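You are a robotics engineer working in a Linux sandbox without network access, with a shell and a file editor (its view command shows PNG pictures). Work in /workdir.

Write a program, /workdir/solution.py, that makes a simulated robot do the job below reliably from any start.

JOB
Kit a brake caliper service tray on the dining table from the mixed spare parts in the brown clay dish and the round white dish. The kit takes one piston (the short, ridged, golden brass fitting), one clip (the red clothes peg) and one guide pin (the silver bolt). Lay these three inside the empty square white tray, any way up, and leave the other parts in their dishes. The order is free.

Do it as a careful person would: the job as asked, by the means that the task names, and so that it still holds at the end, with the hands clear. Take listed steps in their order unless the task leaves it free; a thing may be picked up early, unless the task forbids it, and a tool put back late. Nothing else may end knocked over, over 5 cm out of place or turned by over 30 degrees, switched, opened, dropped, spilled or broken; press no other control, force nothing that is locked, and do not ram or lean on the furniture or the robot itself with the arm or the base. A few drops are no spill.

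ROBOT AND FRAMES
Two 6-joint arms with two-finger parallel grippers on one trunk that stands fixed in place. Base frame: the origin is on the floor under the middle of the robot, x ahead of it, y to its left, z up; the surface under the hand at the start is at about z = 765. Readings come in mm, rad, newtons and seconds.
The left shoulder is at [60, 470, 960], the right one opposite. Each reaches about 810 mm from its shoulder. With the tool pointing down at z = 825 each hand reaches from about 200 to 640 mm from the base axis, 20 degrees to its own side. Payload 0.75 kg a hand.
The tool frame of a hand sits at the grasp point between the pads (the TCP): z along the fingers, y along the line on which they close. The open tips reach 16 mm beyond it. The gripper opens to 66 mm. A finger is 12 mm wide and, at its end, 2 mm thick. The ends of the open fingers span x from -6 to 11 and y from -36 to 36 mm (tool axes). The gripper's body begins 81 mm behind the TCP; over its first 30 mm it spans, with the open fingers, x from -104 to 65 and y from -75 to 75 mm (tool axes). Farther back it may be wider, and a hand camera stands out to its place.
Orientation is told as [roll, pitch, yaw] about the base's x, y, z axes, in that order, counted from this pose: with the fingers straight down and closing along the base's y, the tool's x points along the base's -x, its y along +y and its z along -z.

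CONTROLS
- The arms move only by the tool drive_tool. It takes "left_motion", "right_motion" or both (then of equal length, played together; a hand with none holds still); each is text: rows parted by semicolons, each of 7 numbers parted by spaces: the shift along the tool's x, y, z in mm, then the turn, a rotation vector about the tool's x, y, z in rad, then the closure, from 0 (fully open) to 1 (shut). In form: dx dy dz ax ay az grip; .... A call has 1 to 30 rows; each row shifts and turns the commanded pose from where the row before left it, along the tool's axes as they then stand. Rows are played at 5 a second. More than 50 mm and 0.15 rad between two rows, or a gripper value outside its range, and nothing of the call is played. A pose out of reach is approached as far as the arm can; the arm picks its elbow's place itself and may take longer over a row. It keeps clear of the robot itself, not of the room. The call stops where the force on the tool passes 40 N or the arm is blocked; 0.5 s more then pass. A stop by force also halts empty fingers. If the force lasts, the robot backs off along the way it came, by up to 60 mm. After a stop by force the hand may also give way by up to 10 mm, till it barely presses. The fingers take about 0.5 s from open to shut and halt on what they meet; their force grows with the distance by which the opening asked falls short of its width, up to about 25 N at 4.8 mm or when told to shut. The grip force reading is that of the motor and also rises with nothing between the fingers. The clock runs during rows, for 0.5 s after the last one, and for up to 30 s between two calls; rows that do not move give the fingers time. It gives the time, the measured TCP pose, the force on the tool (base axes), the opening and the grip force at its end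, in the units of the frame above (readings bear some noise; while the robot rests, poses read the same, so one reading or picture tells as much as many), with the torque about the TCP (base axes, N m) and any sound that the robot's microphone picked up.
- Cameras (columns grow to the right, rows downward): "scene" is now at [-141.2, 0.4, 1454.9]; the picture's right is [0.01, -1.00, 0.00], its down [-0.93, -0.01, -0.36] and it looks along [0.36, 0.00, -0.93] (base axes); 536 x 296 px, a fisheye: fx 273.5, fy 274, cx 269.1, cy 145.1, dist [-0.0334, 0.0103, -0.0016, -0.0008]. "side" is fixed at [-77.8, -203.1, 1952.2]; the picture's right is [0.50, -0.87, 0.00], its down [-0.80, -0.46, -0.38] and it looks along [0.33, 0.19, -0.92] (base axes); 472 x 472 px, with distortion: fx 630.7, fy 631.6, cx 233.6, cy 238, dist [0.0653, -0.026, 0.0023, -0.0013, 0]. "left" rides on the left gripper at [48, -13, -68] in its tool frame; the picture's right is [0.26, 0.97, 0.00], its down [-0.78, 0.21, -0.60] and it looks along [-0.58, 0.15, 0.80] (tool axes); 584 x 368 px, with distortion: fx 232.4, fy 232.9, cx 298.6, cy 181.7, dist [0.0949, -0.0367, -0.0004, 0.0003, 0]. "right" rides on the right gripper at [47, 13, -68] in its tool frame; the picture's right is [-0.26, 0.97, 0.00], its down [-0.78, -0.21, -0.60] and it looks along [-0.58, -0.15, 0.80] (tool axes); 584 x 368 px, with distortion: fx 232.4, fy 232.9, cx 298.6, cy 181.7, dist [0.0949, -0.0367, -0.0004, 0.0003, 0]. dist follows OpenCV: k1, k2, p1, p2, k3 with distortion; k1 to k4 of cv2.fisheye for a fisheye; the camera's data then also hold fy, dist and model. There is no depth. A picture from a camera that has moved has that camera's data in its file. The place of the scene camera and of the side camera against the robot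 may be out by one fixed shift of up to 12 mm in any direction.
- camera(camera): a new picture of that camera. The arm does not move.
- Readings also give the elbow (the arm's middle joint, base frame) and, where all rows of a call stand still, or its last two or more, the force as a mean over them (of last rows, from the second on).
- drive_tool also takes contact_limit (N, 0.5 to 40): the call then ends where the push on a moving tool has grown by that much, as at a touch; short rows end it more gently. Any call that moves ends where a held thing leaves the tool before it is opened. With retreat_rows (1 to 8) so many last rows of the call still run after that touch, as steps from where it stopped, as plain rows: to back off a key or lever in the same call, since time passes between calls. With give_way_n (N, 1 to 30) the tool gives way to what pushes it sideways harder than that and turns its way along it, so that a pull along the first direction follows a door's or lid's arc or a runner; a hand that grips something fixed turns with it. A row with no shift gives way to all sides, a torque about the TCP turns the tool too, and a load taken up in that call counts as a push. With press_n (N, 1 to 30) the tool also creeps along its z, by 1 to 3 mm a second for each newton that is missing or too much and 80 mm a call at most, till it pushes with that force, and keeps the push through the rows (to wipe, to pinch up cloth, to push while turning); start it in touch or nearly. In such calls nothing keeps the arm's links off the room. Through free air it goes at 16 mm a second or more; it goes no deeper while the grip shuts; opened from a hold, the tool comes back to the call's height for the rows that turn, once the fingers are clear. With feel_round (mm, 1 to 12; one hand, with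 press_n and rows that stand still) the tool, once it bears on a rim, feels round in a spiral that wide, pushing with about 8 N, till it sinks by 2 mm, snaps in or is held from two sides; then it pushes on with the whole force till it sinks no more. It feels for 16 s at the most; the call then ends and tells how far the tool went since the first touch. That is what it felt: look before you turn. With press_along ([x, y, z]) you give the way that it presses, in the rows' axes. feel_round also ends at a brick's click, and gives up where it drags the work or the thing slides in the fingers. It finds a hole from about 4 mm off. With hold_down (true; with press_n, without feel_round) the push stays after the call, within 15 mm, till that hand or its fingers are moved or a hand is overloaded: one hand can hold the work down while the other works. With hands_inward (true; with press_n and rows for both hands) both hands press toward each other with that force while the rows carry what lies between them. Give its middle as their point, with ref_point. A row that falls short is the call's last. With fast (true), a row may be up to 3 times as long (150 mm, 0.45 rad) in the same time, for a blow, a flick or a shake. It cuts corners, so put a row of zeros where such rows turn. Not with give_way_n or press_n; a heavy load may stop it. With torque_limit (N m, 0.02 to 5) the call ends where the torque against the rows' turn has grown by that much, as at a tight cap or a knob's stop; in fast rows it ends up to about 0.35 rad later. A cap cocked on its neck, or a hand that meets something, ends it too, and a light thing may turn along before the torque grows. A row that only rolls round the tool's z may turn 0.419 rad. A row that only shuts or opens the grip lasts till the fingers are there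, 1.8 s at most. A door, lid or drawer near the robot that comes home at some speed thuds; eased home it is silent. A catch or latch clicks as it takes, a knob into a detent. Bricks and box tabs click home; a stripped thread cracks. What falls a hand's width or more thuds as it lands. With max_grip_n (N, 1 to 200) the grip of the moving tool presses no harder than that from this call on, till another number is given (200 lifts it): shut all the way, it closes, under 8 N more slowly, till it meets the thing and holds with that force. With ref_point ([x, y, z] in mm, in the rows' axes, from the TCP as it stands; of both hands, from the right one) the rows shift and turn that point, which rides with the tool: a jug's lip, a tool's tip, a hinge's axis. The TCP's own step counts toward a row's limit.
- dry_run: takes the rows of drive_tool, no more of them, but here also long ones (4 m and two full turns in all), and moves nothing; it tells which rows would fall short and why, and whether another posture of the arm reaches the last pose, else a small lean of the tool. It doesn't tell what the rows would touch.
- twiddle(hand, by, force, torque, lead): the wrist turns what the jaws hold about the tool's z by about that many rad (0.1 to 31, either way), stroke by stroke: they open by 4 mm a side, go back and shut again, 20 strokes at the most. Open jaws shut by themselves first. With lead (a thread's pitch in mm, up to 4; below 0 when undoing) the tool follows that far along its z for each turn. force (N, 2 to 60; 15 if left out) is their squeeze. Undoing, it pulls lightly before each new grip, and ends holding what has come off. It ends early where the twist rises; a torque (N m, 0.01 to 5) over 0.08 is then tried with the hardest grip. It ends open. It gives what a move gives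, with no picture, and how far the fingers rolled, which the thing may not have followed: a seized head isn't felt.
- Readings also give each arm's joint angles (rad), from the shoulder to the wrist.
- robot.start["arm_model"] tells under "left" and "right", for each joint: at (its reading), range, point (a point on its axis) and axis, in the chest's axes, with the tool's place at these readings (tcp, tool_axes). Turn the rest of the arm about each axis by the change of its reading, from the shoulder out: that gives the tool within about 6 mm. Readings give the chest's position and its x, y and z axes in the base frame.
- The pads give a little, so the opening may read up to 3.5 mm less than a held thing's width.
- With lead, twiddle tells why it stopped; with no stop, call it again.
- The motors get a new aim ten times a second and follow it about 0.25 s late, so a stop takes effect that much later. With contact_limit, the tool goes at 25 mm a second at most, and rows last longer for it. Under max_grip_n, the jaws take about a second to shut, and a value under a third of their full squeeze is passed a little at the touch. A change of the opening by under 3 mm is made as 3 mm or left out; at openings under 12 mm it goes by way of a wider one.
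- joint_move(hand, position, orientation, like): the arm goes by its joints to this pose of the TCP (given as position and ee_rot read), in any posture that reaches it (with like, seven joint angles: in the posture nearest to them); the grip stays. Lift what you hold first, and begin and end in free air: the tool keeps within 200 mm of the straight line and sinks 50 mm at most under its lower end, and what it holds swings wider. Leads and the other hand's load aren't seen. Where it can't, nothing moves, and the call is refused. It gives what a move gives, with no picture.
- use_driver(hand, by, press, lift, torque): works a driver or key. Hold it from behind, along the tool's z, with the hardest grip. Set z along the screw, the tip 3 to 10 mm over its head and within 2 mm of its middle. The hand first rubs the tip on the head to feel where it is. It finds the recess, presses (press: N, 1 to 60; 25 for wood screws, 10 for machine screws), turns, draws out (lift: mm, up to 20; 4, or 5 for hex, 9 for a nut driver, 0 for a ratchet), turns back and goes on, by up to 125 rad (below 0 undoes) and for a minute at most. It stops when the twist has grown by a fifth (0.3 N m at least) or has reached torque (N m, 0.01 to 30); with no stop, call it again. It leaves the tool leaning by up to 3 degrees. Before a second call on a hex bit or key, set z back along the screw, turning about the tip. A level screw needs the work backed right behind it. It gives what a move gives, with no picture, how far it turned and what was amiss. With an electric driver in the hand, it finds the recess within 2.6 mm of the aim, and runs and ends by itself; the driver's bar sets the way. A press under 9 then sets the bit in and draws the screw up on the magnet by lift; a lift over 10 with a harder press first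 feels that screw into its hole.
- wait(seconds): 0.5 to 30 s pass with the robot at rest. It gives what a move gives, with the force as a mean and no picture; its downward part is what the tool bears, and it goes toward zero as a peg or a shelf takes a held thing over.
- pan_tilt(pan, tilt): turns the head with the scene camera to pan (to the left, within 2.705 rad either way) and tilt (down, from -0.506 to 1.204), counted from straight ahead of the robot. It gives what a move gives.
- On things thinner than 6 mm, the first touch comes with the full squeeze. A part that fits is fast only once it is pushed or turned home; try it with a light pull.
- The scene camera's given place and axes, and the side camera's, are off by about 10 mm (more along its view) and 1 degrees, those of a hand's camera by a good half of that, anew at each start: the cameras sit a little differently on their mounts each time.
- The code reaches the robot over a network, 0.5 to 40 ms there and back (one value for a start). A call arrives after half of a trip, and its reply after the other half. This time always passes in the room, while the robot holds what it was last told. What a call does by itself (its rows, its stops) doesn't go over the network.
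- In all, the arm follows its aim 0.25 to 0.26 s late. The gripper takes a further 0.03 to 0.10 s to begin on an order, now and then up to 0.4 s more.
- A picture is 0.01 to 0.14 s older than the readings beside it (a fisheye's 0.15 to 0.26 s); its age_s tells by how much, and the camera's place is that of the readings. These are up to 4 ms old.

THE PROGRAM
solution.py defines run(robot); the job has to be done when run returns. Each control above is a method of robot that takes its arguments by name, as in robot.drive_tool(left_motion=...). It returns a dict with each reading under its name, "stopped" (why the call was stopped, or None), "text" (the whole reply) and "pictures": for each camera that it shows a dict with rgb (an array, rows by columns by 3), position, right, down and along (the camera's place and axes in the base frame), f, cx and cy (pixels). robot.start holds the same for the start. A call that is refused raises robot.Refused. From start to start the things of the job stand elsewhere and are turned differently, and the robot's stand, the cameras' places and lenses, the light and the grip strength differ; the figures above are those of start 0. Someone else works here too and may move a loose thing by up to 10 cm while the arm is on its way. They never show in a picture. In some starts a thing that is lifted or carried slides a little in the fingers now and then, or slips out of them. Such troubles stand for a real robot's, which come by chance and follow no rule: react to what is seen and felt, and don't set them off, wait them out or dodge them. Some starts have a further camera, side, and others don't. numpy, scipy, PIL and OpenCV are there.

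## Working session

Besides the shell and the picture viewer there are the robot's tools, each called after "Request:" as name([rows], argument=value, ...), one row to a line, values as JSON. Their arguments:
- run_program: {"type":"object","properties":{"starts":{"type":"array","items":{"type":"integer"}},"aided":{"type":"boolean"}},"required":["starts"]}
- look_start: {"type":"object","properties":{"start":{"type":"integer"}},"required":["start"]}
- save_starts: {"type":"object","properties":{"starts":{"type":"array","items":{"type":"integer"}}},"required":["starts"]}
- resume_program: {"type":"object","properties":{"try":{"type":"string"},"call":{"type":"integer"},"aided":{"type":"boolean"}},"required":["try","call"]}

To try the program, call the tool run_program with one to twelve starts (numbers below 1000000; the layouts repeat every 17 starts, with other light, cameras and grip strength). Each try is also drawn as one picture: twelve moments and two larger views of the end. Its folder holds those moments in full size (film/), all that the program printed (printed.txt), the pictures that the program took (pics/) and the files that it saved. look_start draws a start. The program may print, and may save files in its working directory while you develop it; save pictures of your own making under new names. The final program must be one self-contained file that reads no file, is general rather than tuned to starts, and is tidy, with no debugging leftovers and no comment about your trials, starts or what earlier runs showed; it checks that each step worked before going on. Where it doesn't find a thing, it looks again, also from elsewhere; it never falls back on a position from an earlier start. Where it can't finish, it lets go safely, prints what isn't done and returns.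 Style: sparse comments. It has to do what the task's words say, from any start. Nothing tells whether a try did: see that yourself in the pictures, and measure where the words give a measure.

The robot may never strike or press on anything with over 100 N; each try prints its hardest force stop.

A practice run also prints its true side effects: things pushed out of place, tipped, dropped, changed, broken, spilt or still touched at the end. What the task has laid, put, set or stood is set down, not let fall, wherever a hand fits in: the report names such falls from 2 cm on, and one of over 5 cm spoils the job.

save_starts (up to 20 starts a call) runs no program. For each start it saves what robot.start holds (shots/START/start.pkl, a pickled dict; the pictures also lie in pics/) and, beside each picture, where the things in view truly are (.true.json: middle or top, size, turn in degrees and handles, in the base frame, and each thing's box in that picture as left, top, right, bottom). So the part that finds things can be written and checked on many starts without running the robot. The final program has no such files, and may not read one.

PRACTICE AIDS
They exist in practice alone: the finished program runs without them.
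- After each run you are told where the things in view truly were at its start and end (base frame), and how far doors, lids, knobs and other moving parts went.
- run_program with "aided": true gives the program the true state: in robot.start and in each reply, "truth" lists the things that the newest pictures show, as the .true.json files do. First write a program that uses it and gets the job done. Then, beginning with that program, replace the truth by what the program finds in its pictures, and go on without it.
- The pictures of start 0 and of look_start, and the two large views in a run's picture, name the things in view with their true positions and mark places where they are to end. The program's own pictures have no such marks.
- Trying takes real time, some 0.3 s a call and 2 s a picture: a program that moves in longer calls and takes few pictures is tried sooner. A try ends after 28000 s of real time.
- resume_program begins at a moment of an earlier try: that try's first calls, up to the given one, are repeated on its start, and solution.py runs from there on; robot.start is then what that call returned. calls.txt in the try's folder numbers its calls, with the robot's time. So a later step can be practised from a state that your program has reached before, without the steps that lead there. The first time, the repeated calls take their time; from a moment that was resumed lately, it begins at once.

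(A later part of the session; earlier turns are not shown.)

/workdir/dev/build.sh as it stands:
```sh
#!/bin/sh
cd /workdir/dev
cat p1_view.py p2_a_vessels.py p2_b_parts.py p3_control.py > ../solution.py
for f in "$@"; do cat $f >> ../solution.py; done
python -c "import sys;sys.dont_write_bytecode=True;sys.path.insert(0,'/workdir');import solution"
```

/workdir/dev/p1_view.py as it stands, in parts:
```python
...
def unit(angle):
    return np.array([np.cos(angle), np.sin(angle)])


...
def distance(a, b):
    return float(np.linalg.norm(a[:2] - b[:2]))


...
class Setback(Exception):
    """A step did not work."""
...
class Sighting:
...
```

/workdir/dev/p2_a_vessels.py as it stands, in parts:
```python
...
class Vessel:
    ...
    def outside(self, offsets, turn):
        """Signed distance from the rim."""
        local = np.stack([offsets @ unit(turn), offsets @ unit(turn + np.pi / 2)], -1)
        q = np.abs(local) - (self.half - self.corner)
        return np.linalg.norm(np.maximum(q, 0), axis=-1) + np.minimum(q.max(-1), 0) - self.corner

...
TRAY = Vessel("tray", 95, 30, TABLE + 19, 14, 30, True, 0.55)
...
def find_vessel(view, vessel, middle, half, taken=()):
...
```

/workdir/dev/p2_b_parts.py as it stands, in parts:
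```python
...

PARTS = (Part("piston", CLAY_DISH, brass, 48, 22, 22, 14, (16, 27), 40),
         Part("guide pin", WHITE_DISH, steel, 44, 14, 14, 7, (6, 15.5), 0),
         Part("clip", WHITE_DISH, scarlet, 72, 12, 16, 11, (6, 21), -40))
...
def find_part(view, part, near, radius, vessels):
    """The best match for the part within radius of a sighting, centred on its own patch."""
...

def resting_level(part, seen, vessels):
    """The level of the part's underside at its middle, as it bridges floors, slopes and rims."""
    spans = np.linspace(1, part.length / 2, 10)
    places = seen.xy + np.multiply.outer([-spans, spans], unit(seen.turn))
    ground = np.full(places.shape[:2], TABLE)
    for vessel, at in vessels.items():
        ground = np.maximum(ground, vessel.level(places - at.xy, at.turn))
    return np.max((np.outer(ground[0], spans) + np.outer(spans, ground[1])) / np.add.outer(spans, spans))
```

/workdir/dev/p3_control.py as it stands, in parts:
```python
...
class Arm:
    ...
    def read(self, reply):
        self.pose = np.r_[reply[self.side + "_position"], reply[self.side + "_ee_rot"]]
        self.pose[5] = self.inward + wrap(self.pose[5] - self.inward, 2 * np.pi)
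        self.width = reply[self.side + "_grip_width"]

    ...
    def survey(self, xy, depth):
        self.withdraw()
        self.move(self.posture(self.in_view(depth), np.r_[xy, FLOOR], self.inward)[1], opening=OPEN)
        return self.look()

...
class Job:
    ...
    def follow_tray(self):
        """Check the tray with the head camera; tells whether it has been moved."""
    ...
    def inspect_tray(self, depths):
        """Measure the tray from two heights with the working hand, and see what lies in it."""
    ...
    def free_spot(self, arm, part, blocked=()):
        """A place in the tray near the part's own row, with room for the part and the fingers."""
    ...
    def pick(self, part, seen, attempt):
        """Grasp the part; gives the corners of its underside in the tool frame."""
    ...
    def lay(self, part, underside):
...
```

```bash
cd /workdir/dev; cat -n p3_control.py
```

```text
     1	
     2	
     3	def raised(pose, height):
     4	    return pose + [0, 0, height, 0, 0, 0]
     5	
     6	
     7	def fingertips(opening):
     8	    return TIP + [[x, y * (opening / 2 + 2), 0] for x in (-5, 5) for y in (-1, 1)]
     9	
    10	
    11	def standing_on(pose, points, level):
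    12	    """The pose moved up or down till the lowest of these tool points is on the level."""
    13	    return raised(pose, level - pose[2] - np.min(points @ tool_axes(pose)[2]))
    14	
    15	
    16	class Arm:
    17	    REACH = 588.0
    18	    HAND = 200.0
    19	
    20	    def __init__(self, robot, side):
    21	        self.robot, self.side = robot, side
    22	        self.sign = 1 if side == "left" else -1
    23	        self.inward = -self.sign * np.pi / 2
    24	        start = robot.start
    25	        self.shoulder = np.add(start["chest position"], start["arm_model"][side]["point"][1])
    26	        self.read(start)
    27	        self.aim, self.opening = self.pose.copy(), OPEN
    28	        self.free_lag = 8.0
    29	        self.mount = np.zeros(3)
    30	        self.finger_views = []
    31	        if side in start["pictures"]:
    32	            self.finger_views.append(View(start["pictures"][side], self.pose, self.width))
    33	
    34	    def read(self, reply):
    35	        self.pose = np.r_[reply[self.side + "_position"], reply[self.side + "_ee_rot"]]
    36	        self.pose[5] = self.inward + wrap(self.pose[5] - self.inward, 2 * np.pi)
    37	        self.width = reply[self.side + "_grip_width"]
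    38	
    39	    @property
    40	    def holds(self):
    41	        return self.opening == 0 and self.width > 4
    42	
    43	    @property
    44	    def lag(self):
    45	        return self.pose[2] - self.aim[2]
    46	
    47	    def look(self):
    48	        view = View(self.robot.camera(camera=self.side)["pictures"][self.side], self.pose, self.width)
    49	        if len(self.finger_views) < 4 and self.opening == OPEN:
    50	            self.finger_views.append(view)
    51	            self.mount = mounting_error(self.finger_views)
    52	        view.remount(self.mount)
    53	        return view
    54	
    55	    def move(self, *poses, opening=None, step=30):
    56	        if opening is not None:
    57	            self.opening = opening
    58	        path = [self.aim]
    59	        for pose in poses or [self.aim]:
    60	            change = pose - path[-1]
    61	            count = max(1, np.linalg.norm(change[:3]) / step, np.abs(change[3:]).sum() / 0.13)
    62	            path.extend(np.linspace(path[-1], pose, int(np.ceil(count)) + 1)[1:])
    63	        for first in range(0, len(path) - 1, 30):
    64	            self.play(path[first:first + 31])
    65	
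    66	    def play(self, path):
    67	        rows = []
    68	        for a, b in zip(path, path[1:]):
    69	            turn = Rotation.from_matrix(tool_axes(a).T @ tool_axes(b)).as_rotvec()
    70	            row = np.r_[(b[:3] - a[:3]) @ tool_axes(a), turn, 1 - self.opening / OPEN]
    71	            rows.append(" ".join(f"{value:.5f}" for value in row))
    72	        try:
    73	            reply = self.robot.drive_tool(**{self.side + "_motion": "; ".join(rows)})
    74	        except self.robot.Refused as refusal:
    75	            raise Setback(f"a move was refused ({refusal})") from refusal
    76	        self.read(reply)
    77	        self.aim = path[-1]
    78	        if reply["stopped"]:
    79	            line = np.concatenate([np.linspace(a, b, 20) for a, b in zip(path, path[1:])])
    80	            self.aim = line[np.argmin((line - self.pose) ** 2 @ [1, 1, 1, 1e4, 1e4, 1e4])]
    81	            if "now the measured" in reply["text"]:
    82	                self.aim = self.pose.copy()
    83	            raise Setback(f"the arm was stopped ({reply['stopped']})")
    84	
    85	    def command_for(self, pose):
    86	        """The command that brings the soft arm to this pose if it keeps its present lag."""
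    87	        return np.r_[pose[:3] + self.aim[:3] - self.pose[:3], pose[3:]]
    88	
    89	    def rise_to(self, z):
    90	        for _ in range(6):
    91	            if self.pose[2] > z - 2:
    92	                return
    93	            self.move(raised(self.aim, z - self.pose[2] + 1), step=14)
    94	
    95	    def lower(self, pose):
    96	        """Go down in short steps and ease off at a touch; tells how high above the pose it ended."""
    97	        for _ in range(25):
    98	            height = self.pose[2] - pose[2]
    99	            if height < 1:
   100	                break
   101	            step = min(height, np.clip(height - 6, 4, 10))
   102	            aside = np.clip(0.7 * (pose[:2] - self.pose[:2]), -step, step)
   103	            self.move(np.r_[self.aim[:2] + aside, self.aim[2] - step, pose[3:]], step=6)
   104	            sunk = height - (self.pose[2] - pose[2])
   105	            if sunk < 0.35 * step and self.lag > self.free_lag + min(height, 5):
   106	                self.move(raised(self.aim, self.lag - self.free_lag + 2))
   107	                break
   108	        return self.pose[2] - pose[2]
   109	
   110	    def release(self):
   111	        self.move(opening=min(self.width + 12, OPEN))
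   112	        self.rise_to(self.pose[2] + 30)
   113	
   114	    def withdraw(self):
   115	        self.rise_to(TABLE + 100)
   116	
   117	    def park(self):
   118	        self.withdraw()
   119	        drawn_in = np.r_[min(self.aim[0], 290), self.aim[1], max(self.aim[2], 950), self.aim[3:]]
   120	        self.move(drawn_in, np.array([280, self.sign * 460, 1000, 0, 0, self.inward]), opening=OPEN)
   121	
   122	    def yaw_along(self, turn, period=np.pi):
   123	        """The hand's yaw for a line on the table; its long side never swings far out over the table."""
   124	        swing = wrap(self.sign * (self.inward - turn) - (period - np.pi / 2) / 2, period)
   125	        return self.inward - self.sign * np.clip(swing + (period - np.pi / 2) / 2, -0.35, 1.85)
   126	
   127	    def posture(self, tool_point, place, yaw, liking=(0, 0), roll_cost=2.0, lift=0):
   128	        """Cost and pose that put a tool point on a place, leaning only as far as the reach needs."""
   129	        roll, pitch = np.mgrid[-24:25:2, -46:25:2].reshape(2, -1)
   130	        poses = np.zeros((len(roll), 6))
   131	        poses[:, 3], poses[:, 4], poses[:, 5] = np.radians(roll), np.radians(pitch), yaw
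   132	        axes = tool_axes(poses)
   133	        poses[:, :3] = place - axes @ tool_point
   134	        wrist = poses[:, :3] - self.HAND * axes[:, :, 2] - self.shoulder
   135	        stretch = np.maximum(np.linalg.norm(wrist, axis=1), np.linalg.norm(wrist + [0, 0, lift], axis=1))
   136	        cost = (np.hypot(roll_cost * (roll - liking[0]), pitch - liking[1])
   137	                + 10 * np.maximum(stretch - self.REACH, 0))
   138	        return cost.min(), poses[np.argmin(cost)]
   139	
   140	    def in_view(self, depth):
   141	        """The tool point at this depth that the hand camera sees clear of both fingers."""
   142	        return np.array([19 - 0.42 * depth, self.sign * 0.15 * (depth - 16), depth])
   143	
   144	    def survey(self, xy, depth):
   145	        self.withdraw()
   146	        self.move(self.posture(self.in_view(depth), np.r_[xy, FLOOR], self.inward)[1], opening=OPEN)
   147	        return self.look()
   148	
   149	    def laying_pose(self, spot):
   150	        return self.posture(TIP, np.r_[spot.xy, FLOOR], spot.turn, roll_cost=1.3, lift=50)
   151	
   152	    def grasp_pose(self, seen, spot):
   153	        """Lean partly as for laying the part down, and with the wrist a little towards the robot."""
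   154	        cost, laying = self.laying_pose(spot)
   155	        yaw = self.yaw_along(seen.turn)
   156	        liking = np.clip(0.6 * np.degrees(laying[3:5]) - 3 * unit(yaw)[::-1], [-6, -16], [6, 16])
   157	        more, pose = self.posture(TIP - [0, 0, 4], np.r_[seen.xy, seen.floor], yaw, liking, 3.0, 60)
   158	        return cost + more, pose
   159	
   160	
   161	class Job:
   162	    WORKSPACE = (np.array([480.0, 0.0]), (220, 540))
   163	    HEAD_TILT = 0.8
   164	    SURE = 0.4
   165	
   166	    def __init__(self, robot):
   167	        self.robot = robot
   168	        self.arms = [Arm(robot, "left"), Arm(robot, "right")]
   169	        self.arm = None
   170	        self.vessels = {}
   171	        self.tray = None
   172	        self.tray_from_head = None
   173	        self.in_tray = {}
   174	        self.last_seen = {}
   175	        self.trouble = {}
   176	
   177	    def fixed_view(self, camera="scene"):
   178	        return View(self.robot.camera(camera=camera)["pictures"][camera])
   179	
   180	    def turn_head(self, pan=0.0, tilt=HEAD_TILT):
   181	        self.robot.pan_tilt(pan=pan, tilt=tilt)
   182	        self.robot.wait(seconds=0.5)
   183	
   184	    def change_to(self, arm):
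   185	        if self.arm not in (None, arm):
   186	            self.arm.park()
   187	        self.arm = arm
   188	
   189	    def wide_views(self, first):
   190	        yield first
   191	        if "side" in self.robot.start["pictures"]:
   192	            yield self.fixed_view("side")
   193	        for pan, tilt in ((-0.3, 0.65), (0.2, 1.0)):
   194	            self.turn_head(pan, tilt)
   195	            view = self.fixed_view()
   196	            self.turn_head()
   197	            yield view
   198	        for y in (300, 150, 0, -150, -300):
   199	            self.change_to(self.arms[y < 0])
   200	            yield self.arm.survey([400, y], 300)
   201	
   202	    def find_vessels(self):
   203	        self.change_to(None)
   204	        first, found = self.fixed_view(), {}
   205	        for vessel in (TRAY, CLAY_DISH, WHITE_DISH):
   206	            for view in self.wide_views(first):
   207	                seen = find_vessel(view, vessel, *self.WORKSPACE, found.values())
   208	                if seen.score > vessel.least_score:
   209	                    found[vessel] = seen
   210	                    break
   211	            if TRAY not in found:
   212	                raise Setback("the tray was not found")
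   213	        self.change_to(None)
   214	        self.vessels, self.tray, self.tray_from_head = found, found[TRAY], None
   215	
   216	    def follow_tray(self):
   217	        """Check the tray with the head camera; tells whether it has been moved."""
   218	        before = self.tray_from_head
   219	        seen = find_vessel(self.fixed_view(), TRAY, (before or self.tray).xy, 125)
   220	        if seen.score < 0.45:
   221	            return False
   222	        if before is None:
   223	            self.tray_from_head = self.tray = seen
   224	            return False
   225	        turned = wrap(seen.turn - before.turn, np.pi / 2)
   226	        if distance(seen.xy, before.xy) < 8 and abs(turned) < 0.15:
   227	            return False
   228	        self.tray = Sighting(self.tray.xy + seen.xy - before.xy, self.tray.turn + turned)
   229	        self.tray_from_head = seen
   230	        return True
   231	
   232	    def inspect_tray(self, depths):
   233	        """Measure the tray from two heights with the working hand, and see what lies in it."""
   234	        self.follow_tray()
   235	        for _ in range(3):
   236	            views = {depth: self.arm.survey(self.tray.xy, depth) for depth in depths}
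   237	            trays = {depth: find_vessel(view, TRAY, self.tray.xy, 70) for depth, view in views.items()}
   238	            near, far = trays[min(depths)], trays[max(depths)]
   239	            if self.follow_tray() or far.score < 0.45:
   240	                continue
   241	            self.tray = self.vessels[TRAY] = far
   242	            if near.score > 0.35 and distance(near.xy, far.xy) < 28:
   243	                # The camera's error of aim shrinks with the height.
   244	                self.tray = Sighting(near.xy + 0.7 * (near.xy - far.xy), far.turn)
   245	            self.in_tray = {}
   246	            for depth, view in views.items():
   247	                self.note_contents(view, trays[depth])
   248	            return
   249	        self.vessels = {}
   250	        raise Setback("the tray is not where it was seen")
   251	
   252	    def note_contents(self, view, tray):
   253	        for part in PARTS if tray.score > 0.35 else ():
   254	            seen = find_part(view, part, tray, 100, {TRAY: tray})
   255	            ends = seen.xy + np.outer([-0.5, 0.5], part.length * unit(seen.turn))
   256	            best = self.in_tray[part].score if part in self.in_tray else self.SURE
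   257	            if seen.score > best and TRAY.outside(ends - tray.xy, tray.turn).max() < -8:
   258	                self.in_tray[part] = Sighting(seen.xy - tray.xy, seen.turn, seen.score)
   259	
   260	    def free_spot(self, arm, part, blocked=()):
   261	        """A place in the tray near the part's own row, with room for the part and the fingers."""
   262	        yaw = arm.yaw_along(self.tray.turn, np.pi / 2)
   263	        outline = [[x * part.length / 4, y * part.width / 2] for x in range(-2, 3) for y in (-1, 1)]
   264	        outline += [[x, y * (part.width / 2 + 9)] for x in (-9, 9) for y in (-1, 1)]
   265	        spots = Grid([0, 0], 60, 3).points(0)[..., :2].reshape(-1, 2)
   266	        points = spots[:, None] + np.array(outline) @ [unit(yaw), unit(yaw + np.pi / 2)]
   267	        room = -TRAY.outside(points, self.tray.turn) - TRAY.slope - 4
   268	        for other, seen in self.in_tray.items():
   269	            along = np.clip((points - seen.xy) @ unit(seen.turn), -other.length / 2, other.length / 2)
   270	            gap = np.linalg.norm(points - seen.xy - along[..., None] * unit(seen.turn), axis=2)
   271	            room = np.minimum(room, gap - other.width / 2)
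   272	        merit = np.minimum(room.min(1), 16) - 0.1 * np.linalg.norm(spots - [part.row, 8 * arm.sign], axis=1)
   273	        for xy in blocked:
   274	            merit -= np.maximum(30 - np.linalg.norm(self.tray.xy + spots - xy, axis=1), 0)
   275	        return Sighting(self.tray.xy + spots[np.argmax(merit)], yaw)
   276	
   277	    def choose_arm(self, part, seen):
   278	        """Bring in the arm that serves this place and the tray best; tells whether it changed."""
   279	        arm = min(self.arms, key=lambda arm: arm.grasp_pose(seen, self.free_spot(arm, part))[0]
   280	                  - 8 * (arm is self.arm))
   281	        if arm is self.arm:
   282	            return False
   283	        self.change_to(arm)
   284	        self.inspect_tray((240, 130))
   285	        return True
   286	
   287	    def look_for(self, part, xy, depth):
   288	        view, nearby = self.arm.survey(xy, depth), {}
   289	        for vessel, before in self.vessels.items():
   290	            if distance(before.xy, xy) < 250:
   291	                seen = find_vessel(view, vessel, before.xy, 110 if distance(before.xy, xy) < 90 else 50)
   292	                nearby[vessel] = seen if seen.score > vessel.least_score else before
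   293	        self.vessels.update({vessel: at for vessel, at in nearby.items() if distance(at.xy, xy) < 130})
   294	        seen = find_part(view, part, Sighting(xy, 0), 130, nearby)
   295	        seen.floor = resting_level(part, seen, nearby)
   296	        return seen if seen.score > self.SURE else None
   297	
   298	    def search_places(self, part):
   299	        if part in self.last_seen:
   300	            yield self.last_seen[part], 200
   301	        for depth in (200, 160):
   302	            if part.dish in self.vessels:
   303	                yield self.vessels[part.dish].xy, depth
   304	        for vessel in sorted(self.vessels, key=lambda vessel: vessel is not part.dish):
   305	            for aside in ([0, 100], [0, -100], [-80, 0], [0, 0]):
   306	                yield self.vessels[vessel].xy + aside, 230
   307	
   308	    def search(self, part):
   309	        for xy, depth in self.search_places(part):
   310	            self.choose_arm(part, Sighting(xy, np.pi / 2))
   311	            seen = self.look_for(part, xy, depth)
   312	            if seen and (self.choose_arm(part, seen) or distance(seen.xy, xy) > 85):
   313	                seen = self.look_for(part, seen.xy, 200)
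   314	            if seen:
   315	                self.last_seen[part] = seen.xy
   316	                return seen
   317	        self.vessels = {}
   318	        raise Setback("it was not found")
   319	
   320	    def approach(self, part, seen, opening):
   321	        """Close in on the part, looking again on the way; gives its last sighting and the grasp."""
   322	        arm, spot = self.arm, self.free_spot(self.arm, part)
   323	
   324	        def sight(near, radius):
   325	            again = find_part(arm.look(), part, near, radius, {})
   326	            if again.score < 0.3:
   327	                raise Setback("it was lost from view")
   328	            return again, arm.grasp_pose(again, spot)[1]
   329	
   330	        grasp = arm.grasp_pose(seen, spot)[1]
   331	        arm.move(grasp + np.r_[tool_axes(grasp) @ [15, 0, -110], 0, 0, 0])
   332	        seen, grasp = sight(seen, 30)
   333	        for again in range(3):
   334	            if again:
   335	                arm.withdraw()
   336	            hover = raised(grasp, 46) + np.r_[6 * tool_axes(grasp)[:2, 0], 0, 0, 0, 0]
   337	            arm.move(arm.command_for(hover), opening=opening + 10, step=14)
   338	            arm.free_lag = arm.lag
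   339	            planned, (seen, grasp) = grasp, sight(seen, 22)
   340	            if distance(grasp, planned) < 14 and abs(grasp[5] - planned[5]) < 0.3:
   341	                return seen, standing_on(grasp, fingertips(opening), seen.floor + 0.15 * part.height)
   342	        raise Setback("it did not lie still")
   343	
   344	    def pick(self, part, seen, attempt):
   345	        """Grasp the part; gives the corners of its underside in the tool frame."""
   346	        arm, opening = self.arm, part.width + (18 if attempt < 3 else 12)
   347	        seen, grasp = self.approach(part, seen, opening)
   348	        grasp[:2] += (0, 0, 0.2, -0.2)[attempt % 4] * part.length * unit(seen.turn)
   349	        grasp[2] -= min(attempt, 2)
   350	        arm.move(arm.command_for(np.r_[grasp[:2], arm.pose[2] - 8, grasp[3:]]), opening=opening, step=8)
   351	        if arm.lower(grasp) > 0.5 * part.height + 4 * attempt:
   352	            raise Setback("the fingers met something above it")
   353	        arm.move(opening=0)
   354	        if not part.grip_range[0] < arm.width < part.grip_range[1]:
   355	            arm.release()
   356	            raise Setback("the fingers did not close on it")
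   357	        corners = [[*(seen.xy + x * part.length * unit(grasp[5]) + y * part.width * unit(grasp[5] + np.pi / 2)),
   358	                    seen.floor] for x in (-0.5, 0.5) for y in (-0.5, 0.5)]
   359	        return (corners - arm.pose[:3]) @ tool_axes(arm.pose)
   360	
   361	    def carry(self, pose, underside):
   362	        """Take the held part to just above a pose, as low over the rims as is safe."""
   363	        arm = self.arm
   364	        way = np.linspace(np.r_[arm.pose[:3], arm.aim[3:]], pose, 2 + int(distance(arm.pose, pose) / 16))
   365	        for point in way:
   366	            rims = [vessel.rim for vessel, at in self.vessels.items()
   367	                    if vessel.outside(point[:2] - at.xy, at.turn) < 55]
   368	            point[2] = standing_on(point, underside, max(rims + [WHITE_DISH.rim]) + 15)[2]
   369	        way[:, 2] = np.maximum.accumulate(way[::-1, 2])[::-1]
   370	        arm.rise_to(way[0, 2])
   371	        if arm.holds:
   372	            arm.move(*raised(way[1:], -arm.lag), step=18)
   373	        if not arm.holds:
   374	            raise Setback("it slipped out of the fingers")
   375	
   376	    def lay(self, part, underside):
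   377	        arm, blocked = self.arm, []
   378	        underside = np.r_[underside, fingertips(arm.width + 12)]
   379	        self.follow_tray()
   380	        for _ in range(5):
   381	            spot = self.free_spot(arm, part, blocked)
   382	            pose = standing_on(arm.laying_pose(spot)[1], underside, FLOOR + 0.5)
   383	            self.carry(pose, underside)
   384	            if self.follow_tray():
   385	                continue
   386	            if arm.lower(pose) < 11:
   387	                arm.release()
   388	                return
   389	            blocked.append(spot.xy)
   390	        raise Setback("no free place was found in the tray")
   391	
   392	    def transfer(self, part, attempt):
   393	        if not self.vessels:
   394	            self.find_vessels()
   395	        seen = self.search(part)
   396	        if part not in self.in_tray:
   397	            underside = self.pick(part, seen, attempt)
   398	            try:
   399	                self.lay(part, underside)
   400	            finally:
   401	                self.last_seen[part] = self.arm.pose[:2].copy()
   402	
   403	    def clear_hand(self):
   404	        """Set down whatever is still held, and take the hand up."""
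   405	        if self.arm.holds:
   406	            self.arm.lower(standing_on(np.r_[self.arm.pose[:3], self.arm.aim[3:]], fingertips(30), FLOOR))
   407	            self.arm.release()
   408	        self.arm.withdraw()
   409	
   410	    def attempt(self, subject, step, *arguments):
   411	        try:
   412	            step(*arguments)
   413	            return True
   414	        except Setback as setback:
   415	            self.trouble[subject] = str(setback)
   416	            return False
   417	
   418	    def work(self):
   419	        for arm in self.arms:
   420	            any(self.attempt(arm, arm.park) for _ in range(3))
   421	        self.turn_head()
   422	        for attempt in range(6):
   423	            for part in PARTS:
   424	                if part in self.in_tray:
   425	                    continue
   426	                self.attempt(part, self.transfer, part, attempt)
   427	                if self.arm and any(self.attempt(part, self.clear_hand) for _ in range(3)):
   428	                    self.attempt(part, self.inspect_tray, (130, 240))
   429	
   430	    def finish(self):
   431	        if self.arm:
   432	            for step in (self.clear_hand, self.arm.park):
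   433	                any(self.attempt(self.arm, step) for _ in range(3))
   434	        for part in PARTS:
   435	            if part not in self.in_tray:
   436	                print(f"Not done: the {part.name} was not seen in the tray;",
   437	                      self.trouble.get(part, "the cause is not known"))
   438	        if len(self.in_tray) == len(PARTS):
   439	            print("The piston, the clip and the guide pin lie in the tray.")
   440	
   441	
   442	def run(robot):
   443	    job = Job(robot)
   444	    try:
   445	        job.work()
   446	    finally:
   447	        job.finish()
```

```bash
cd /workdir/dev; python - <<'E'
s=open('p3_control.py').read()
a=s.index("    def inspect_tray(self, depths):"); b=s.index("    def free_spot(")
s=s[:a]+'''    def inspect_tray(self, depths):
        """Measure the tray from two heights with the working hand, and see what lies in it."""
        self.follow_tray()
        for _ in range(3):
            views = {depth: self.arm.survey(self.tray.xy, depth) for depth in depths}
            views = [views[depth] for depth in sorted(depths)]
            near, far = (find_vessel(view, TRAY, self.tray.xy, 70) for view in views)
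            if self.follow_tray() or far.score < 0.45:
                continue
            if near.score < 0.45 or distance(near.xy, far.xy) > 28:
                near = far
            # The camera's error of aim shrinks with the height.
            self.tray = Sighting(near.xy + 0.7 * (near.xy - far.xy), far.turn)
            self.vessels[TRAY] = far
            found = {part: place_in_tray(part, views, (near, far)) for part in self.taken}
            self.in_tray = {part: place for part, place in found.items() if place}
            return
        self.vessels = {}
        raise Setback("the tray is not where it was seen")

'''+s[b:]
s=s.replace('''        self.in_tray = {}
        self.last_seen''','''        self.in_tray = {}
        self.taken = set()
        self.last_seen''')
s=s.replace('''        if part not in self.in_tray:
            underside = self.pick(part, seen, attempt)
            try:
                self.lay(part, underside)
            finally:
                self.last_seen[part] = self.arm.pose[:2].copy()
''','''        if part in self.in_tray:
            return
        underside = self.pick(part, seen, attempt)
        self.taken.add(part)
        try:
            self.lay(part, underside)
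        finally:
            self.last_seen[part] = self.arm.pose[:2].copy()
''')
s=s.replace("np.minimum(room.min(1), 16) - 0.1 *","np.minimum(room.min(1), 14) - 0.15 *")
open('p3_control.py','w').write(s)
s=open('p2_b_parts.py').read()
s=s.replace('''def resting_level(''','''def place_in_tray(part, views, trays):
    """Where the part lies from the tray's middle, if one view is plain or both agree."""
    inside = []
    for view, tray in zip(views, trays):
        seen = find_part(view, part, tray, 100, {TRAY: tray})
        seen.xy = seen.xy - tray.xy
        ends = seen.xy + np.outer([-0.5, 0.5], part.length * unit(seen.turn))
        if seen.score > 0.3 and TRAY.outside(ends, tray.turn).max() < -8:
            inside.append(seen)
    agreed = len(inside) == 2 and distance(inside[0].xy, inside[1].xy) < 18
    sure = [seen for seen in inside if seen.score > (0.4 if agreed else 0.6)]
    return max(sure, key=lambda seen: seen.score, default=None)


def resting_level(''')
s=s.replace("(16, 27), 40)","(16, 27), 45)").replace("(6, 15.5), 0)","(6, 15.5), 2)")
open('p2_b_parts.py','w').write(s)
E
./build.sh debug_tail.py
```

```text
(no output)
```

Request:
run_program(starts=[101,103,104,105,106,107,108,109])

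```text
start 101: the program ran to its end; ended at 170 s after 125 calls; force stops 0; side effects: none; picture: runs/007_start101/film.png
truly, at the start (base frame, mm): hose coupling middle [483.0, 250.0, 782.0], turned -90.0 degrees; enamel tray middle [468.0, 50.0, 776.0], turned -90.0 degrees; clothes peg middle [438.0, -150.0, 773.0], turned -90.0 degrees; coach bolt middle [503.0, -150.0, 777.0], turned -90.0 degrees; clothes peg jaw middle [438.0, -155.0, 781.0], turned to -0.0 degrees (shut 0.0, open 11.0); saucer dish middle [468.0, -150.0, 777.0], turned -90.0 degrees; hex nut middle [471.0, -190.0, 774.0], turned -90.0 degrees; clay casserole dish middle [508.0, 250.0, 787.0], turned -90.0 degrees; battery cell middle [538.0, 250.0, 778.0], turned -90.0 degrees
truly, at the end (base frame, mm): hose coupling middle [510.0, 64.0, 781.0], turned -88.0 degrees; enamel tray middle [468.0, 50.0, 776.0], turned -90.0 degrees; clothes peg middle [427.0, 47.0, 773.0], turned -90.0 degrees; coach bolt middle [465.0, 48.0, 777.0], turned -90.0 degrees; clay casserole dish middle [507.0, 249.0, 787.0], turned -90.0 degrees; hex nut middle [465.0, -195.0, 774.0], turned -89.0 degrees; battery cell middle [537.0, 250.0, 778.0], turned -90.0 degrees; saucer dish middle [462.0, -155.0, 777.0], turned -89.0 degrees
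truly, parts that move: clothes peg jaw turns from 0 (shut) to 11 (open) degrees: -0 at the start, -0 to -0 on the way, -0 at the end
The piston, the clip and the guide pin lie in the tray.

start 103: the program ran to its end; ended at 171 s after 131 calls; force stops 0; side effects: none; picture: runs/007_start103/film.png
truly, at the start (base frame, mm): hose coupling middle [547.0, 250.0, 782.0], turned -90.0 degrees; enamel tray middle [530.0, 62.0, 776.0], turned 92.0 degrees; clothes peg middle [502.0, -150.0, 773.0], turned -90.0 degrees; coach bolt middle [567.0, -150.0, 777.0], turned -90.0 degrees; clothes peg jaw middle [502.0, -155.0, 781.0], turned to -0.0 degrees (shut 0.0, open 11.0); clay casserole dish middle [572.0, 250.0, 787.0], turned -90.0 degrees; saucer dish middle [532.0, -150.0, 777.0], turned -90.0 degrees; hex nut middle [535.0, -190.0, 774.0], turned -90.0 degrees; battery cell middle [602.0, 250.0, 778.0], turned -90.0 degrees
truly, at the end (base frame, mm): hose coupling middle [572.0, 74.0, 781.0], turned -85.0 degrees; enamel tray middle [530.0, 62.0, 776.0], turned 92.0 degrees; clothes peg middle [499.0, 64.0, 773.0], turned -92.0 degrees; coach bolt middle [536.0, 69.0, 777.0], turned -93.0 degrees; clay casserole dish middle [568.0, 252.0, 787.0], turned -90.0 degrees; hex nut middle [532.0, -192.0, 774.0], turned -91.0 degrees; battery cell middle [598.0, 252.0, 778.0], turned -90.0 degrees
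truly, parts that move: clothes peg jaw turns from 0 (shut) to 11 (open) degrees: -0 at the start, -0 to -0 on the way, -0 at the end
The piston, the clip and the guide pin lie in the tray.

start 104: the program ran to its end; ended at 151 s after 119 calls; force stops 0; side effects: none; picture: runs/007_start104/film.png
truly, at the start (base frame, mm): hose coupling middle [385.0, 286.0, 782.0], turned -90.0 degrees; enamel tray middle [363.0, 90.0, 776.0], turned -174.0 degrees; clothes peg middle [340.0, -114.0, 773.0], turned -90.0 degrees; coach bolt middle [405.0, -114.0, 777.0], turned -90.0 degrees; clothes peg jaw middle [340.0, -119.0, 781.0], turned to -0.0 degrees (shut 0.0, open 11.0); saucer dish middle [370.0, -114.0, 777.0], turned -90.0 degrees; hex nut middle [373.0, -154.0, 774.0], turned -90.0 degrees; clay casserole dish middle [410.0, 286.0, 787.0], turned -90.0 degrees; basil plant middle [592.0, -66.0, 943.0], turned -82.0 degrees; battery cell middle [440.0, 286.0, 778.0], turned -90.0 degrees; plant saucer middle [595.0, -68.0, 774.0], turned -82.0 degrees
truly, at the end (base frame, mm): hose coupling middle [406.0, 109.0, 781.0], turned -84.0 degrees; enamel tray middle [363.0, 90.0, 776.0], turned -174.0 degrees; clothes peg middle [325.0, 102.0, 773.0], turned -84.0 degrees; coach bolt middle [363.0, 103.0, 777.0], turned -84.0 degrees; clay casserole dish middle [409.0, 286.0, 787.0], turned -90.0 degrees; battery cell middle [439.0, 286.0, 778.0], turned -90.0 degrees; hex nut middle [372.0, -152.0, 774.0], turned -90.0 degrees; saucer dish middle [368.0, -112.0, 777.0], turned -90.0 degrees; clothes peg jaw middle [326.0, 97.0, 781.0], turned to -0.0 degrees (shut 0.0, open 11.0)
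truly, parts that move: clothes peg jaw turns from 0 (shut) to 11 (open) degrees: -0 at the start, -0 to -0 on the way, -0 at the end
The piston, the clip and the guide pin lie in the tray.

start 105: the program ran to its end; ended at 200 s after 143 calls; force stops 1, the hardest at 40 N; side effects: none; picture: runs/007_start105/film.png
truly, at the start (base frame, mm): hose coupling middle [434.0, 250.0, 782.0], turned -90.0 degrees; enamel tray middle [419.0, 50.0, 776.0], turned -90.0 degrees; clothes peg middle [389.0, -150.0, 773.0], turned -90.0 degrees; coach bolt middle [454.0, -150.0, 777.0], turned -90.0 degrees; clay casserole dish middle [459.0, 250.0, 787.0], turned -90.0 degrees; battery cell middle [489.0, 250.0, 778.0], turned -90.0 degrees; clothes peg jaw middle [389.0, -155.0, 781.0], turned to -0.0 degrees (shut 0.0, open 11.0); hex nut middle [422.0, -190.0, 774.0], turned -90.0 degrees; saucer dish middle [419.0, -150.0, 777.0], turned -90.0 degrees; basil plant middle [641.0, -103.0, 943.0], turned -82.0 degrees; plant saucer middle [644.0, -105.0, 774.0], turned -82.0 degrees; woven tablecloth middle [703.0, 277.0, 717.0], its own corners [[128.0, 974.0, 464.0], [230.0, -577.0, 532.0], [1236.0, -541.0, 530.0], [1203.0, 1015.0, 472.0]], 63% lying open
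truly, at the end (base frame, mm): hose coupling middle [455.0, 63.0, 781.0], turned -89.0 degrees; enamel tray middle [420.0, 51.0, 776.0], turned -90.0 degrees; clothes peg middle [371.0, 51.0, 773.0], turned -91.0 degrees; coach bolt middle [406.0, 50.0, 777.0], turned -91.0 degrees; clay casserole dish middle [456.0, 251.0, 787.0], turned -91.0 degrees; battery cell middle [487.0, 250.0, 778.0], turned -91.0 degrees; hex nut middle [418.0, -195.0, 774.0], turned -88.0 degrees; saucer dish middle [414.0, -156.0, 777.0], turned -88.0 degrees
truly, parts that move: clothes peg jaw turns from 0 (shut) to 11 (open) degrees: -0 at the start, -0 to -0 on the way, -0 at the end
SETBACK 120 inspect_tray the arm was stopped (stopped in row 2 (right hand): the force on the tool passed its limit at 40 N (the readings are from after the stop); the commanded pose is now the measured one)
The piston, the clip and the guide pin lie in the tray.

start 106: the program ran to its end; ended at 151 s after 117 calls; force stops 0; side effects: none; picture: runs/007_start106/film.png
truly, at the start (base frame, mm): hose coupling middle [385.0, 347.0, 782.0], turned -90.0 degrees; enamel tray middle [370.0, 147.0, 776.0], turned -90.0 degrees; clothes peg middle [340.0, -53.0, 773.0], turned -90.0 degrees; coach bolt middle [405.0, -53.0, 777.0], turned -90.0 degrees; clothes peg jaw middle [340.0, -58.0, 781.0], turned to -0.0 degrees (shut 0.0, open 11.0); saucer dish middle [370.0, -53.0, 777.0], turned -90.0 degrees; hex nut middle [373.0, -93.0, 774.0], turned -90.0 degrees; basil plant middle [592.0, -5.0, 943.0], turned -82.0 degrees; clay casserole dish middle [410.0, 347.0, 787.0], turned -90.0 degrees; battery cell middle [440.0, 347.0, 778.0], turned -90.0 degrees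; plant saucer middle [595.0, -7.0, 774.0], turned -82.0 degrees
truly, at the end (base frame, mm): hose coupling middle [407.0, 159.0, 781.0], turned -90.0 degrees; enamel tray middle [370.0, 146.0, 776.0], turned -90.0 degrees; clothes peg middle [319.0, 150.0, 773.0], turned -90.0 degrees; coach bolt middle [361.0, 156.0, 777.0], turned -90.0 degrees; clay casserole dish middle [407.0, 348.0, 787.0], turned -90.0 degrees; battery cell middle [437.0, 348.0, 778.0], turned -90.0 degrees; clothes peg jaw middle [319.0, 145.0, 781.0], turned to -0.0 degrees (shut 0.0, open 11.0); hex nut middle [371.0, -88.0, 774.0], turned -91.0 degrees
truly, parts that move: clothes peg jaw turns from 0 (shut) to 11 (open) degrees: -0 at the start, -0 to -0 on the way, -0 at the end
The piston, the clip and the guide pin lie in the tray.

start 107: the program ran to its end; ended at 141 s after 118 calls; force stops 0; side effects: none; picture: runs/007_start107/film.png
truly, at the start (base frame, mm): hose coupling middle [385.0, 380.0, 782.0], turned -90.0 degrees; enamel tray middle [370.0, 180.0, 776.0], turned -90.0 degrees; clothes peg middle [340.0, -20.0, 773.0], turned -90.0 degrees; coach bolt middle [405.0, -20.0, 777.0], turned -90.0 degrees; clothes peg jaw middle [340.0, -25.0, 781.0], turned to -0.0 degrees (shut 0.0, open 11.0); saucer dish middle [370.0, -20.0, 777.0], turned -90.0 degrees; hex nut middle [373.0, -60.0, 774.0], turned -90.0 degrees; basil plant middle [592.0, 27.0, 943.0], turned -82.0 degrees; clay casserole dish middle [410.0, 380.0, 787.0], turned -90.0 degrees; battery cell middle [440.0, 380.0, 778.0], turned -90.0 degrees; plant saucer middle [595.0, 25.0, 774.0], turned -82.0 degrees
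truly, at the end (base frame, mm): hose coupling middle [411.0, 188.0, 781.0], turned -90.0 degrees; enamel tray middle [370.0, 180.0, 776.0], turned -90.0 degrees; clothes peg middle [331.0, 181.0, 773.0], turned -92.0 degrees; coach bolt middle [367.0, 182.0, 777.0], turned -92.0 degrees; clay casserole dish middle [406.0, 380.0, 787.0], turned -90.0 degrees; battery cell middle [436.0, 381.0, 778.0], turned -90.0 degrees; clothes peg jaw middle [331.0, 175.0, 781.0], turned to -0.0 degrees (shut 0.0, open 11.0)
truly, parts that move: clothes peg jaw turns from 0 (shut) to 11 (open) degrees: -0 at the start, -0 to -0 on the way, -0 at the end
The piston, the clip and the guide pin lie in the tray.

start 108: the program ran to its end; ended at 164 s after 122 calls; force stops 0; side effects: none; picture: runs/007_start108/film.png
truly, at the start (base frame, mm): hose coupling middle [385.0, 283.0, 782.0], turned -90.0 degrees; enamel tray middle [370.0, 83.0, 776.0], turned -90.0 degrees; clothes peg middle [340.0, -117.0, 773.0], turned -90.0 degrees; coach bolt middle [405.0, -117.0, 777.0], turned -90.0 degrees; clothes peg jaw middle [340.0, -122.0, 781.0], turned to -0.0 degrees (shut 0.0, open 11.0); clay casserole dish middle [410.0, 283.0, 787.0], turned -90.0 degrees; saucer dish middle [370.0, -117.0, 777.0], turned -90.0 degrees; hex nut middle [373.0, -157.0, 774.0], turned -90.0 degrees; battery cell middle [440.0, 283.0, 778.0], turned -90.0 degrees; basil plant middle [592.0, -70.0, 943.0], turned -82.0 degrees; plant saucer middle [595.0, -72.0, 774.0], turned -82.0 degrees
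truly, at the end (base frame, mm): hose coupling middle [420.0, 96.0, 781.0], turned -93.0 degrees; enamel tray middle [370.0, 83.0, 776.0], turned -90.0 degrees; clothes peg middle [334.0, 59.0, 773.0], turned -91.0 degrees; coach bolt middle [373.0, 63.0, 777.0], turned -93.0 degrees; clay casserole dish middle [407.0, 285.0, 787.0], turned -90.0 degrees; battery cell middle [437.0, 285.0, 778.0], turned -90.0 degrees; hex nut middle [372.0, -158.0, 774.0], turned -90.0 degrees; saucer dish middle [369.0, -118.0, 777.0], turned -90.0 degrees
truly, parts that move: clothes peg jaw turns from 0 (shut) to 11 (open) degrees: -0 at the start, -0 to -0 on the way, -0 at the end
The piston, the clip and the guide pin lie in the tray.

start 109: the program ran to its end; ended at 165 s after 122 calls; force stops 0; side effects: none; picture: runs/007_start109/film.png
truly, at the start (base frame, mm): hose coupling middle [385.0, 127.0, 782.0], turned -90.0 degrees; enamel tray middle [370.0, -73.0, 776.0], turned -90.0 degrees; clothes peg middle [340.0, -273.0, 773.0], turned -90.0 degrees; coach bolt middle [405.0, -273.0, 777.0], turned -90.0 degrees; clay casserole dish middle [410.0, 127.0, 787.0], turned -90.0 degrees; battery cell middle [440.0, 127.0, 778.0], turned -90.0 degrees; clothes peg jaw middle [340.0, -278.0, 781.0], turned to -0.0 degrees (shut 0.0, open 11.0); hex nut middle [373.0, -313.0, 774.0], turned -90.0 degrees; saucer dish middle [370.0, -273.0, 777.0], turned -90.0 degrees; basil plant middle [592.0, -226.0, 943.0], turned -82.0 degrees; plant saucer middle [595.0, -228.0, 774.0], turned -82.0 degrees
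truly, at the end (base frame, mm): hose coupling middle [411.0, -50.0, 781.0], turned -87.0 degrees; enamel tray middle [370.0, -73.0, 776.0], turned -90.0 degrees; clothes peg middle [327.0, -79.0, 773.0], turned -89.0 degrees; coach bolt middle [365.0, -81.0, 777.0], turned -90.0 degrees; hex nut middle [371.0, -315.0, 774.0], turned -87.0 degrees; saucer dish middle [366.0, -275.0, 777.0], turned -87.0 degrees; basil plant middle [591.0, -226.0, 943.0], turned -82.0 degrees; clay casserole dish middle [406.0, 129.0, 787.0], turned -90.0 degrees; battery cell middle [436.0, 129.0, 778.0], turned -90.0 degrees; clothes peg jaw middle [327.0, -85.0, 781.0], turned to -0.0 degrees (shut 0.0, open 11.0)
truly, parts that move: clothes peg jaw turns from 0 (shut) to 11 (open) degrees: -0 at the start, -0 to -0 on the way, -0 at the end
The piston, the clip and the guide pin lie in the tray.
```

```bash
cd /workdir; sed -n '/^10[0-9] /p;/^11[0-9] /p;/^12[0-9] /p;/^13[0-9] /p;/^14[0-9] /p' runs/007_start105/notes.txt | cut -c1-220; ls runs/007_start105 runs/007_start105/film
```

```text
100     right 1 rows at [ 385.1 -147.1  793.    -4.6   -4.7   86.5] bias [-3.1 -2.9 -9.9] F [3.6, 3.4, 6.5] w 29.6
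101     right 1 rows at [ 384.9 -147.   790.9   -4.6   -4.7   86.5] bias [ -3.6  -3.2 -10.2] F [2.6, 4.3, 6.2] w 29.6
101 lower(right [ 384.2 -147.4  790.5   -4.    -4.    86.3]) -> 0.4 
102     right 1 rows at [ 384.8 -147.6  789.5   -4.5   -4.5   86.4] bias [-3.5 -2.6 -8.8] F [-4.0, -3.6, 3.9] w 10.4
102 pick( clip <380,-140 88d s0.98 f771> 0) -> . 
103 find_vessel( tray [440.   67.5] 125) -> <440,72 3d s0.78 f770> 
103 follow_tray() -> False 
104     right 3 rows at [ 377.4 -155.1  800.3   -2.6   -2.3   86.3] bias [ 3.9  4.9 14.4] F [-2.7, -2.2, -10.1] w 10.4
105     right 2 rows at [ 377.1 -155.9  822.7   -2.6   -2.3   86.3] bias [ 4.2  5.7 15.2] F [-1.8, -1.4, -10.6] w 10.4
106     right 14 rows at [370.3  54.4 840.3  -2.5  -7.6  87. ] bias [-0.3  1.1 -2.6] F [-5.4, -10.4, 2.2] w 10.4
106 carry( [370.   55.5 792.5  -2.   -8.   87. ] .) -> None 
107 find_vessel( tray [440.   67.5] 125) -> <438,72 -3d s0.61 f770> 
107 follow_tray() -> False 
108     right 2 rows at [369.8  54.6 830.1  -2.3  -7.3  87. ] bias [-0.1  1.6 -2.4] F [-16.5, -27.4, 1.1] w 10.4
109     right 2 rows at [371.8  57.9 824.2  -2.7  -8.   87. ] bias [-2.  -1.1 -6.5] F [3.8, 5.9, 5.9] w 10.4
110     right 2 rows at [370.1  54.9 810.1  -2.5  -7.7  86.9] bias [-1.5  0.2 -2.4] F [7.7, 11.2, 4.4] w 10.4
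111     right 2 rows at [370.7  55.6 804.3  -2.6  -7.9  86.9] bias [-2.2 -0.  -6.6] F [-1.3, -2.7, 5.1] w 10.4
112     right 1 rows at [370.1  55.  798.   -2.6  -7.9  86.9] bias [-2.1  0.5 -6.1] F [6.0, 9.3, 3.4] w 10.4
113     right 1 rows at [370.1  55.4 794.1  -2.7  -8.   86.9] bias [-2.2  0.4 -6.2] F [0.7, -1.2, 5.8] w 10.4
114     right 1 rows at [370.1  55.6 793.4  -2.7  -8.   86.9] bias [-2.3  0.3 -7.1] F [-0.3, -0.4, 6.7] w 10.5
114 lower(right [370.   55.5 792.5  -2.   -8.   87. ]) -> 0.9 
115     right 1 rows at [369.4  54.8 791.5  -2.5  -7.8  86.9] bias [-1.6  1.1 -5.2] F [-16.6, -29.4, 3.3] w 22.4
116     right 3 rows at [365.5  48.3 794.7  -1.3  -5.6  86.8] bias [ 2.3  7.6 22.6] F [-5.6, -8.7, -6.2] w 22.5
117     right 2 rows at [365.8  49.9 821.8  -1.5  -6.   86.9] bias [ 2.   6.  23.3] F [16.9, 26.8, -4.8] w 22.5
117 lay( clip .) -> None 
117 transfer( clip 0) -> None 
118     right 4 rows at [367.   51.9 867.6  -1.4  -5.9  87. ] bias [ 0.8  4.  22.7] F [-5.6, -10.1, -6.8] w 22.5
118 clear_hand() -> None 
119 find_vessel( tray [440.   67.5] 125) -> <438,70 3d s0.62 f770> 
119 follow_tray() -> False 
120     right 2 rows at [381.2  32.6 876.1  -1.4  -5.1  89. ] bias [0. 0. 0.] F [-19.1, -29.2, -4.1] w 66.0
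120 inspect_tray( (130 240)) !! the arm was stopped (stopped in row 2 (right hand): the force on the tool passed its limit at 40 N (the readings are from after the stop); the commanded pose is now the measured one)
120 choose_arm( clip <366,50 90d s0.00 f770>) -> False 
121     right 4 rows at [340.3 -11.1 950.8   0.7   0.7  90. ] bias [-2.1 -4.  19.7] F [16.8, 26.5, 2.6] w 66.0
122 find_vessel( tray [408.8  68.2] 110) -> <409,63 -3d s1.04 f770> 
122 find_vessel( clay dish [455. 245.] 50) -> <450,260 0d s0.78 f770> 
122 find_vessel( white dish [ 410. -140.] 50) -> <400,-150 0d s0.46 f770> 
122 find_part( clip <366,50 0d s0.00 f770> 130) -> <362,59 88d s0.99 f770> 
122 resting_level(clip <362,59 88d s0.99 f770> {tray:<409,63 -3d s1.04 f770> clay dish:<450,260 0d s0.78 f770> white dish:<400,-150 0d s0.46 f770>}) -> 770.5 
123     right 17 rows at [ 278.6 -457.2  995.     0.2   -0.8   89.8] bias [ 1.4 -2.8  5. ] F [13.8, 0.7, 2.1] w 66.0
123 park(right) -> None 
124 find_vessel( tray [440.   67.5] 125) -> <452,70 0d s0.78 f770> 
124 follow_tray() -> True 
125     left 12 rows at [ 399.1  150.1 1006.7   -0.4   -0.1  -90. ] bias [ 1.3 -1.8  3.8] F [-13.0, 13.2, -5.9] w 65.9
127     left 5 rows at [416.7 104.1 898.3  -0.8   0.4 -89.9] bias [ 0.2 -2.   2.2] F [-11.5, 13.2, -0.2] w 65.9
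128 find_vessel( tray [434.   66.5] 70) -> <414,49 0d s1.06 f770> 
128 find_vessel( tray [434.   66.5] 70) -> <412,49 0d s1.14 f770> 
129 find_vessel( tray [452.5  70. ] 125) -> <438,70 3d s0.65 f770> 
129 follow_tray() -> True 
130     left 5 rows at [386.1 145.1 992.9  -1.7   1.2 -90. ] bias [-0.7  3.2 17.6] F [8.3, -9.6, -2.1] w 65.9
132     left 5 rows at [401.7 105.6 903.   -0.7   0.4 -90. ] bias [ 0.2 -3.5 -2.5] F [-12.3, 13.5, 0.1] w 65.9
133 find_vessel( tray [419.   66.5] 70) -> <414,52 0d s1.12 f770> 
133 find_vessel( tray [419.   66.5] 70) -> <412,49 0d s1.12 f770> 
134 find_vessel( tray [437.5  70. ] 125) -> <442,72 3d s0.65 f770> 
134 follow_tray() -> False 
134 find_part( piston <414,52 0d s1.12 f770> 100) -> <449,64 -88d s0.94 f770> 
134 find_part( piston <412,49 0d s1.12 f770> 100) -> <446,62 -89d s0.94 f770> 
134 find_part( guide pin <414,52 0d s1.12 f770> 100) -> <400,50 -90d s0.64 f770> 
134 find_part( guide pin <412,49 0d s1.12 f770> 100) -> <396,47 90d s0.56 f770> 
134 find_part( clip <414,52 0d s1.12 f770> 100) -> <366,51 89d s0.98 f770> 
134 find_part( clip <412,49 0d s1.12 f770> 100) -> <362,50 88d s0.97 f770> 
134 inspect_tray( (240 130)) -> None <416,53 0d s0.00 f770>{piston:<34,13 -89d s0.94 f770> guide pin:<-14,-2 -90d s0.64 f770> clip:<-48,-1 89d s0.98 f770>}
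134 choose_arm( clip <362,59 88d s0.99 f771>) -> True 
135     left 4 rows at [337.8 124.5 955.7  -1.2   1.1 -89.9] bias [-3.6 -0.3 14.8] F [11.1, -13.8, -0.9] w 65.9
136 find_vessel( tray [411.5  49. ] 110) -> <412,52 0d s1.16 f770> 
136 find_vessel( clay dish [455. 245.] 50) -> <445,250 0d s0.39 f770> 
136 find_vessel( white dish [ 410. -140.] 50) -> <405,-152 0d s1.00 f770> 
136 find_part( clip <362,59 0d s0.00 f770> 130) -> <363,53 89d s0.97 f770> 
136 resting_level(clip <363,53 89d s0.97 f770> {tray:<412,52 0d s1.16 f770> clay dish:<445,250 0d s0.39 f770> white dish:<405,-152 0d s1.00 f770>}) -> 770.5 
136 search( clip) -> <363,53 89d s0.97 f771> 
136 transfer( clip 1) -> None 
136 clear_hand() -> None 
137 find_vessel( tray [437.5  70. ] 125) -> <452,70 0d s0.76 f770> 
137 follow_tray() -> True 
138     left 4 rows at [410.1  89.5 903.4  -0.5   0.  -89.9] bias [ 3.5 -0.7 -2.9] F [-13.6, 14.4, -2.7] w 65.9
140     left 5 rows at [398.2 134.8 991.2  -2.    1.5 -90. ] bias [-1.1  0.2 19.3] F [1.7, -2.7, -7.2] w 65.9
141 find_vessel( tray [430.8  53.2] 70) -> <416,48 0d s0.95 f770> 
141 find_vessel( tray [430.8  53.2] 70) -> <411,51 0d s1.13 f770> 
142 find_vessel( tray [452.5  70. ] 125) -> <452,70 0d s0.78 f770> 
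142 follow_tray() -> False 
142 find_part( piston <416,48 0d s0.95 f770> 100) -> <450,63 -89d s0.93 f770> 
142 find_part( piston <411,51 0d s1.13 f770> 100) -> <446,62 -89d s0.89 f770> 
142 find_part( guide pin <416,48 0d s0.95 f770> 100) -> <400,49 -90d s0.62 f770> 
142 find_part( guide pin <411,51 0d s1.13 f770> 100) -> <396,48 -90d s0.64 f770> 
142 find_part( clip <416,48 0d s0.95 f770> 100) -> <366,51 88d s0.88 f770> 
142 find_part( clip <411,51 0d s1.13 f770> 100) -> <362,50 88d s0.96 f770> 
142 inspect_tray( (130 240)) -> None <419,46 0d s0.00 f770>{piston:<34,15 -89d s0.93 f770> guide pin:<-15,-3 -90d s0.64 f770> clip:<-49,-1 88d s0.96 f770>}
142 clear_hand() -> None 
143     left 15 rows at [283.5 456.2 997.3  -0.9  -0.5 -90.1] bias [-3.5  3.8  2.7] F [12.8, -1.4, 0.6] w 65.9
143 park(left) -> None 
runs/007_start105:
calls.txt
film
film.png
log.pkl
notes.txt
pics
printed.txt
solution.py

runs/007_start105/film:
00_0s.png
01_21s.png
02_36s.png
03_52s.png
04_68s.png
05_78s.png
06_103s.png
07_111s.png
08_137s.png
09_157s.png
10_173s.png
11_200s.png
```

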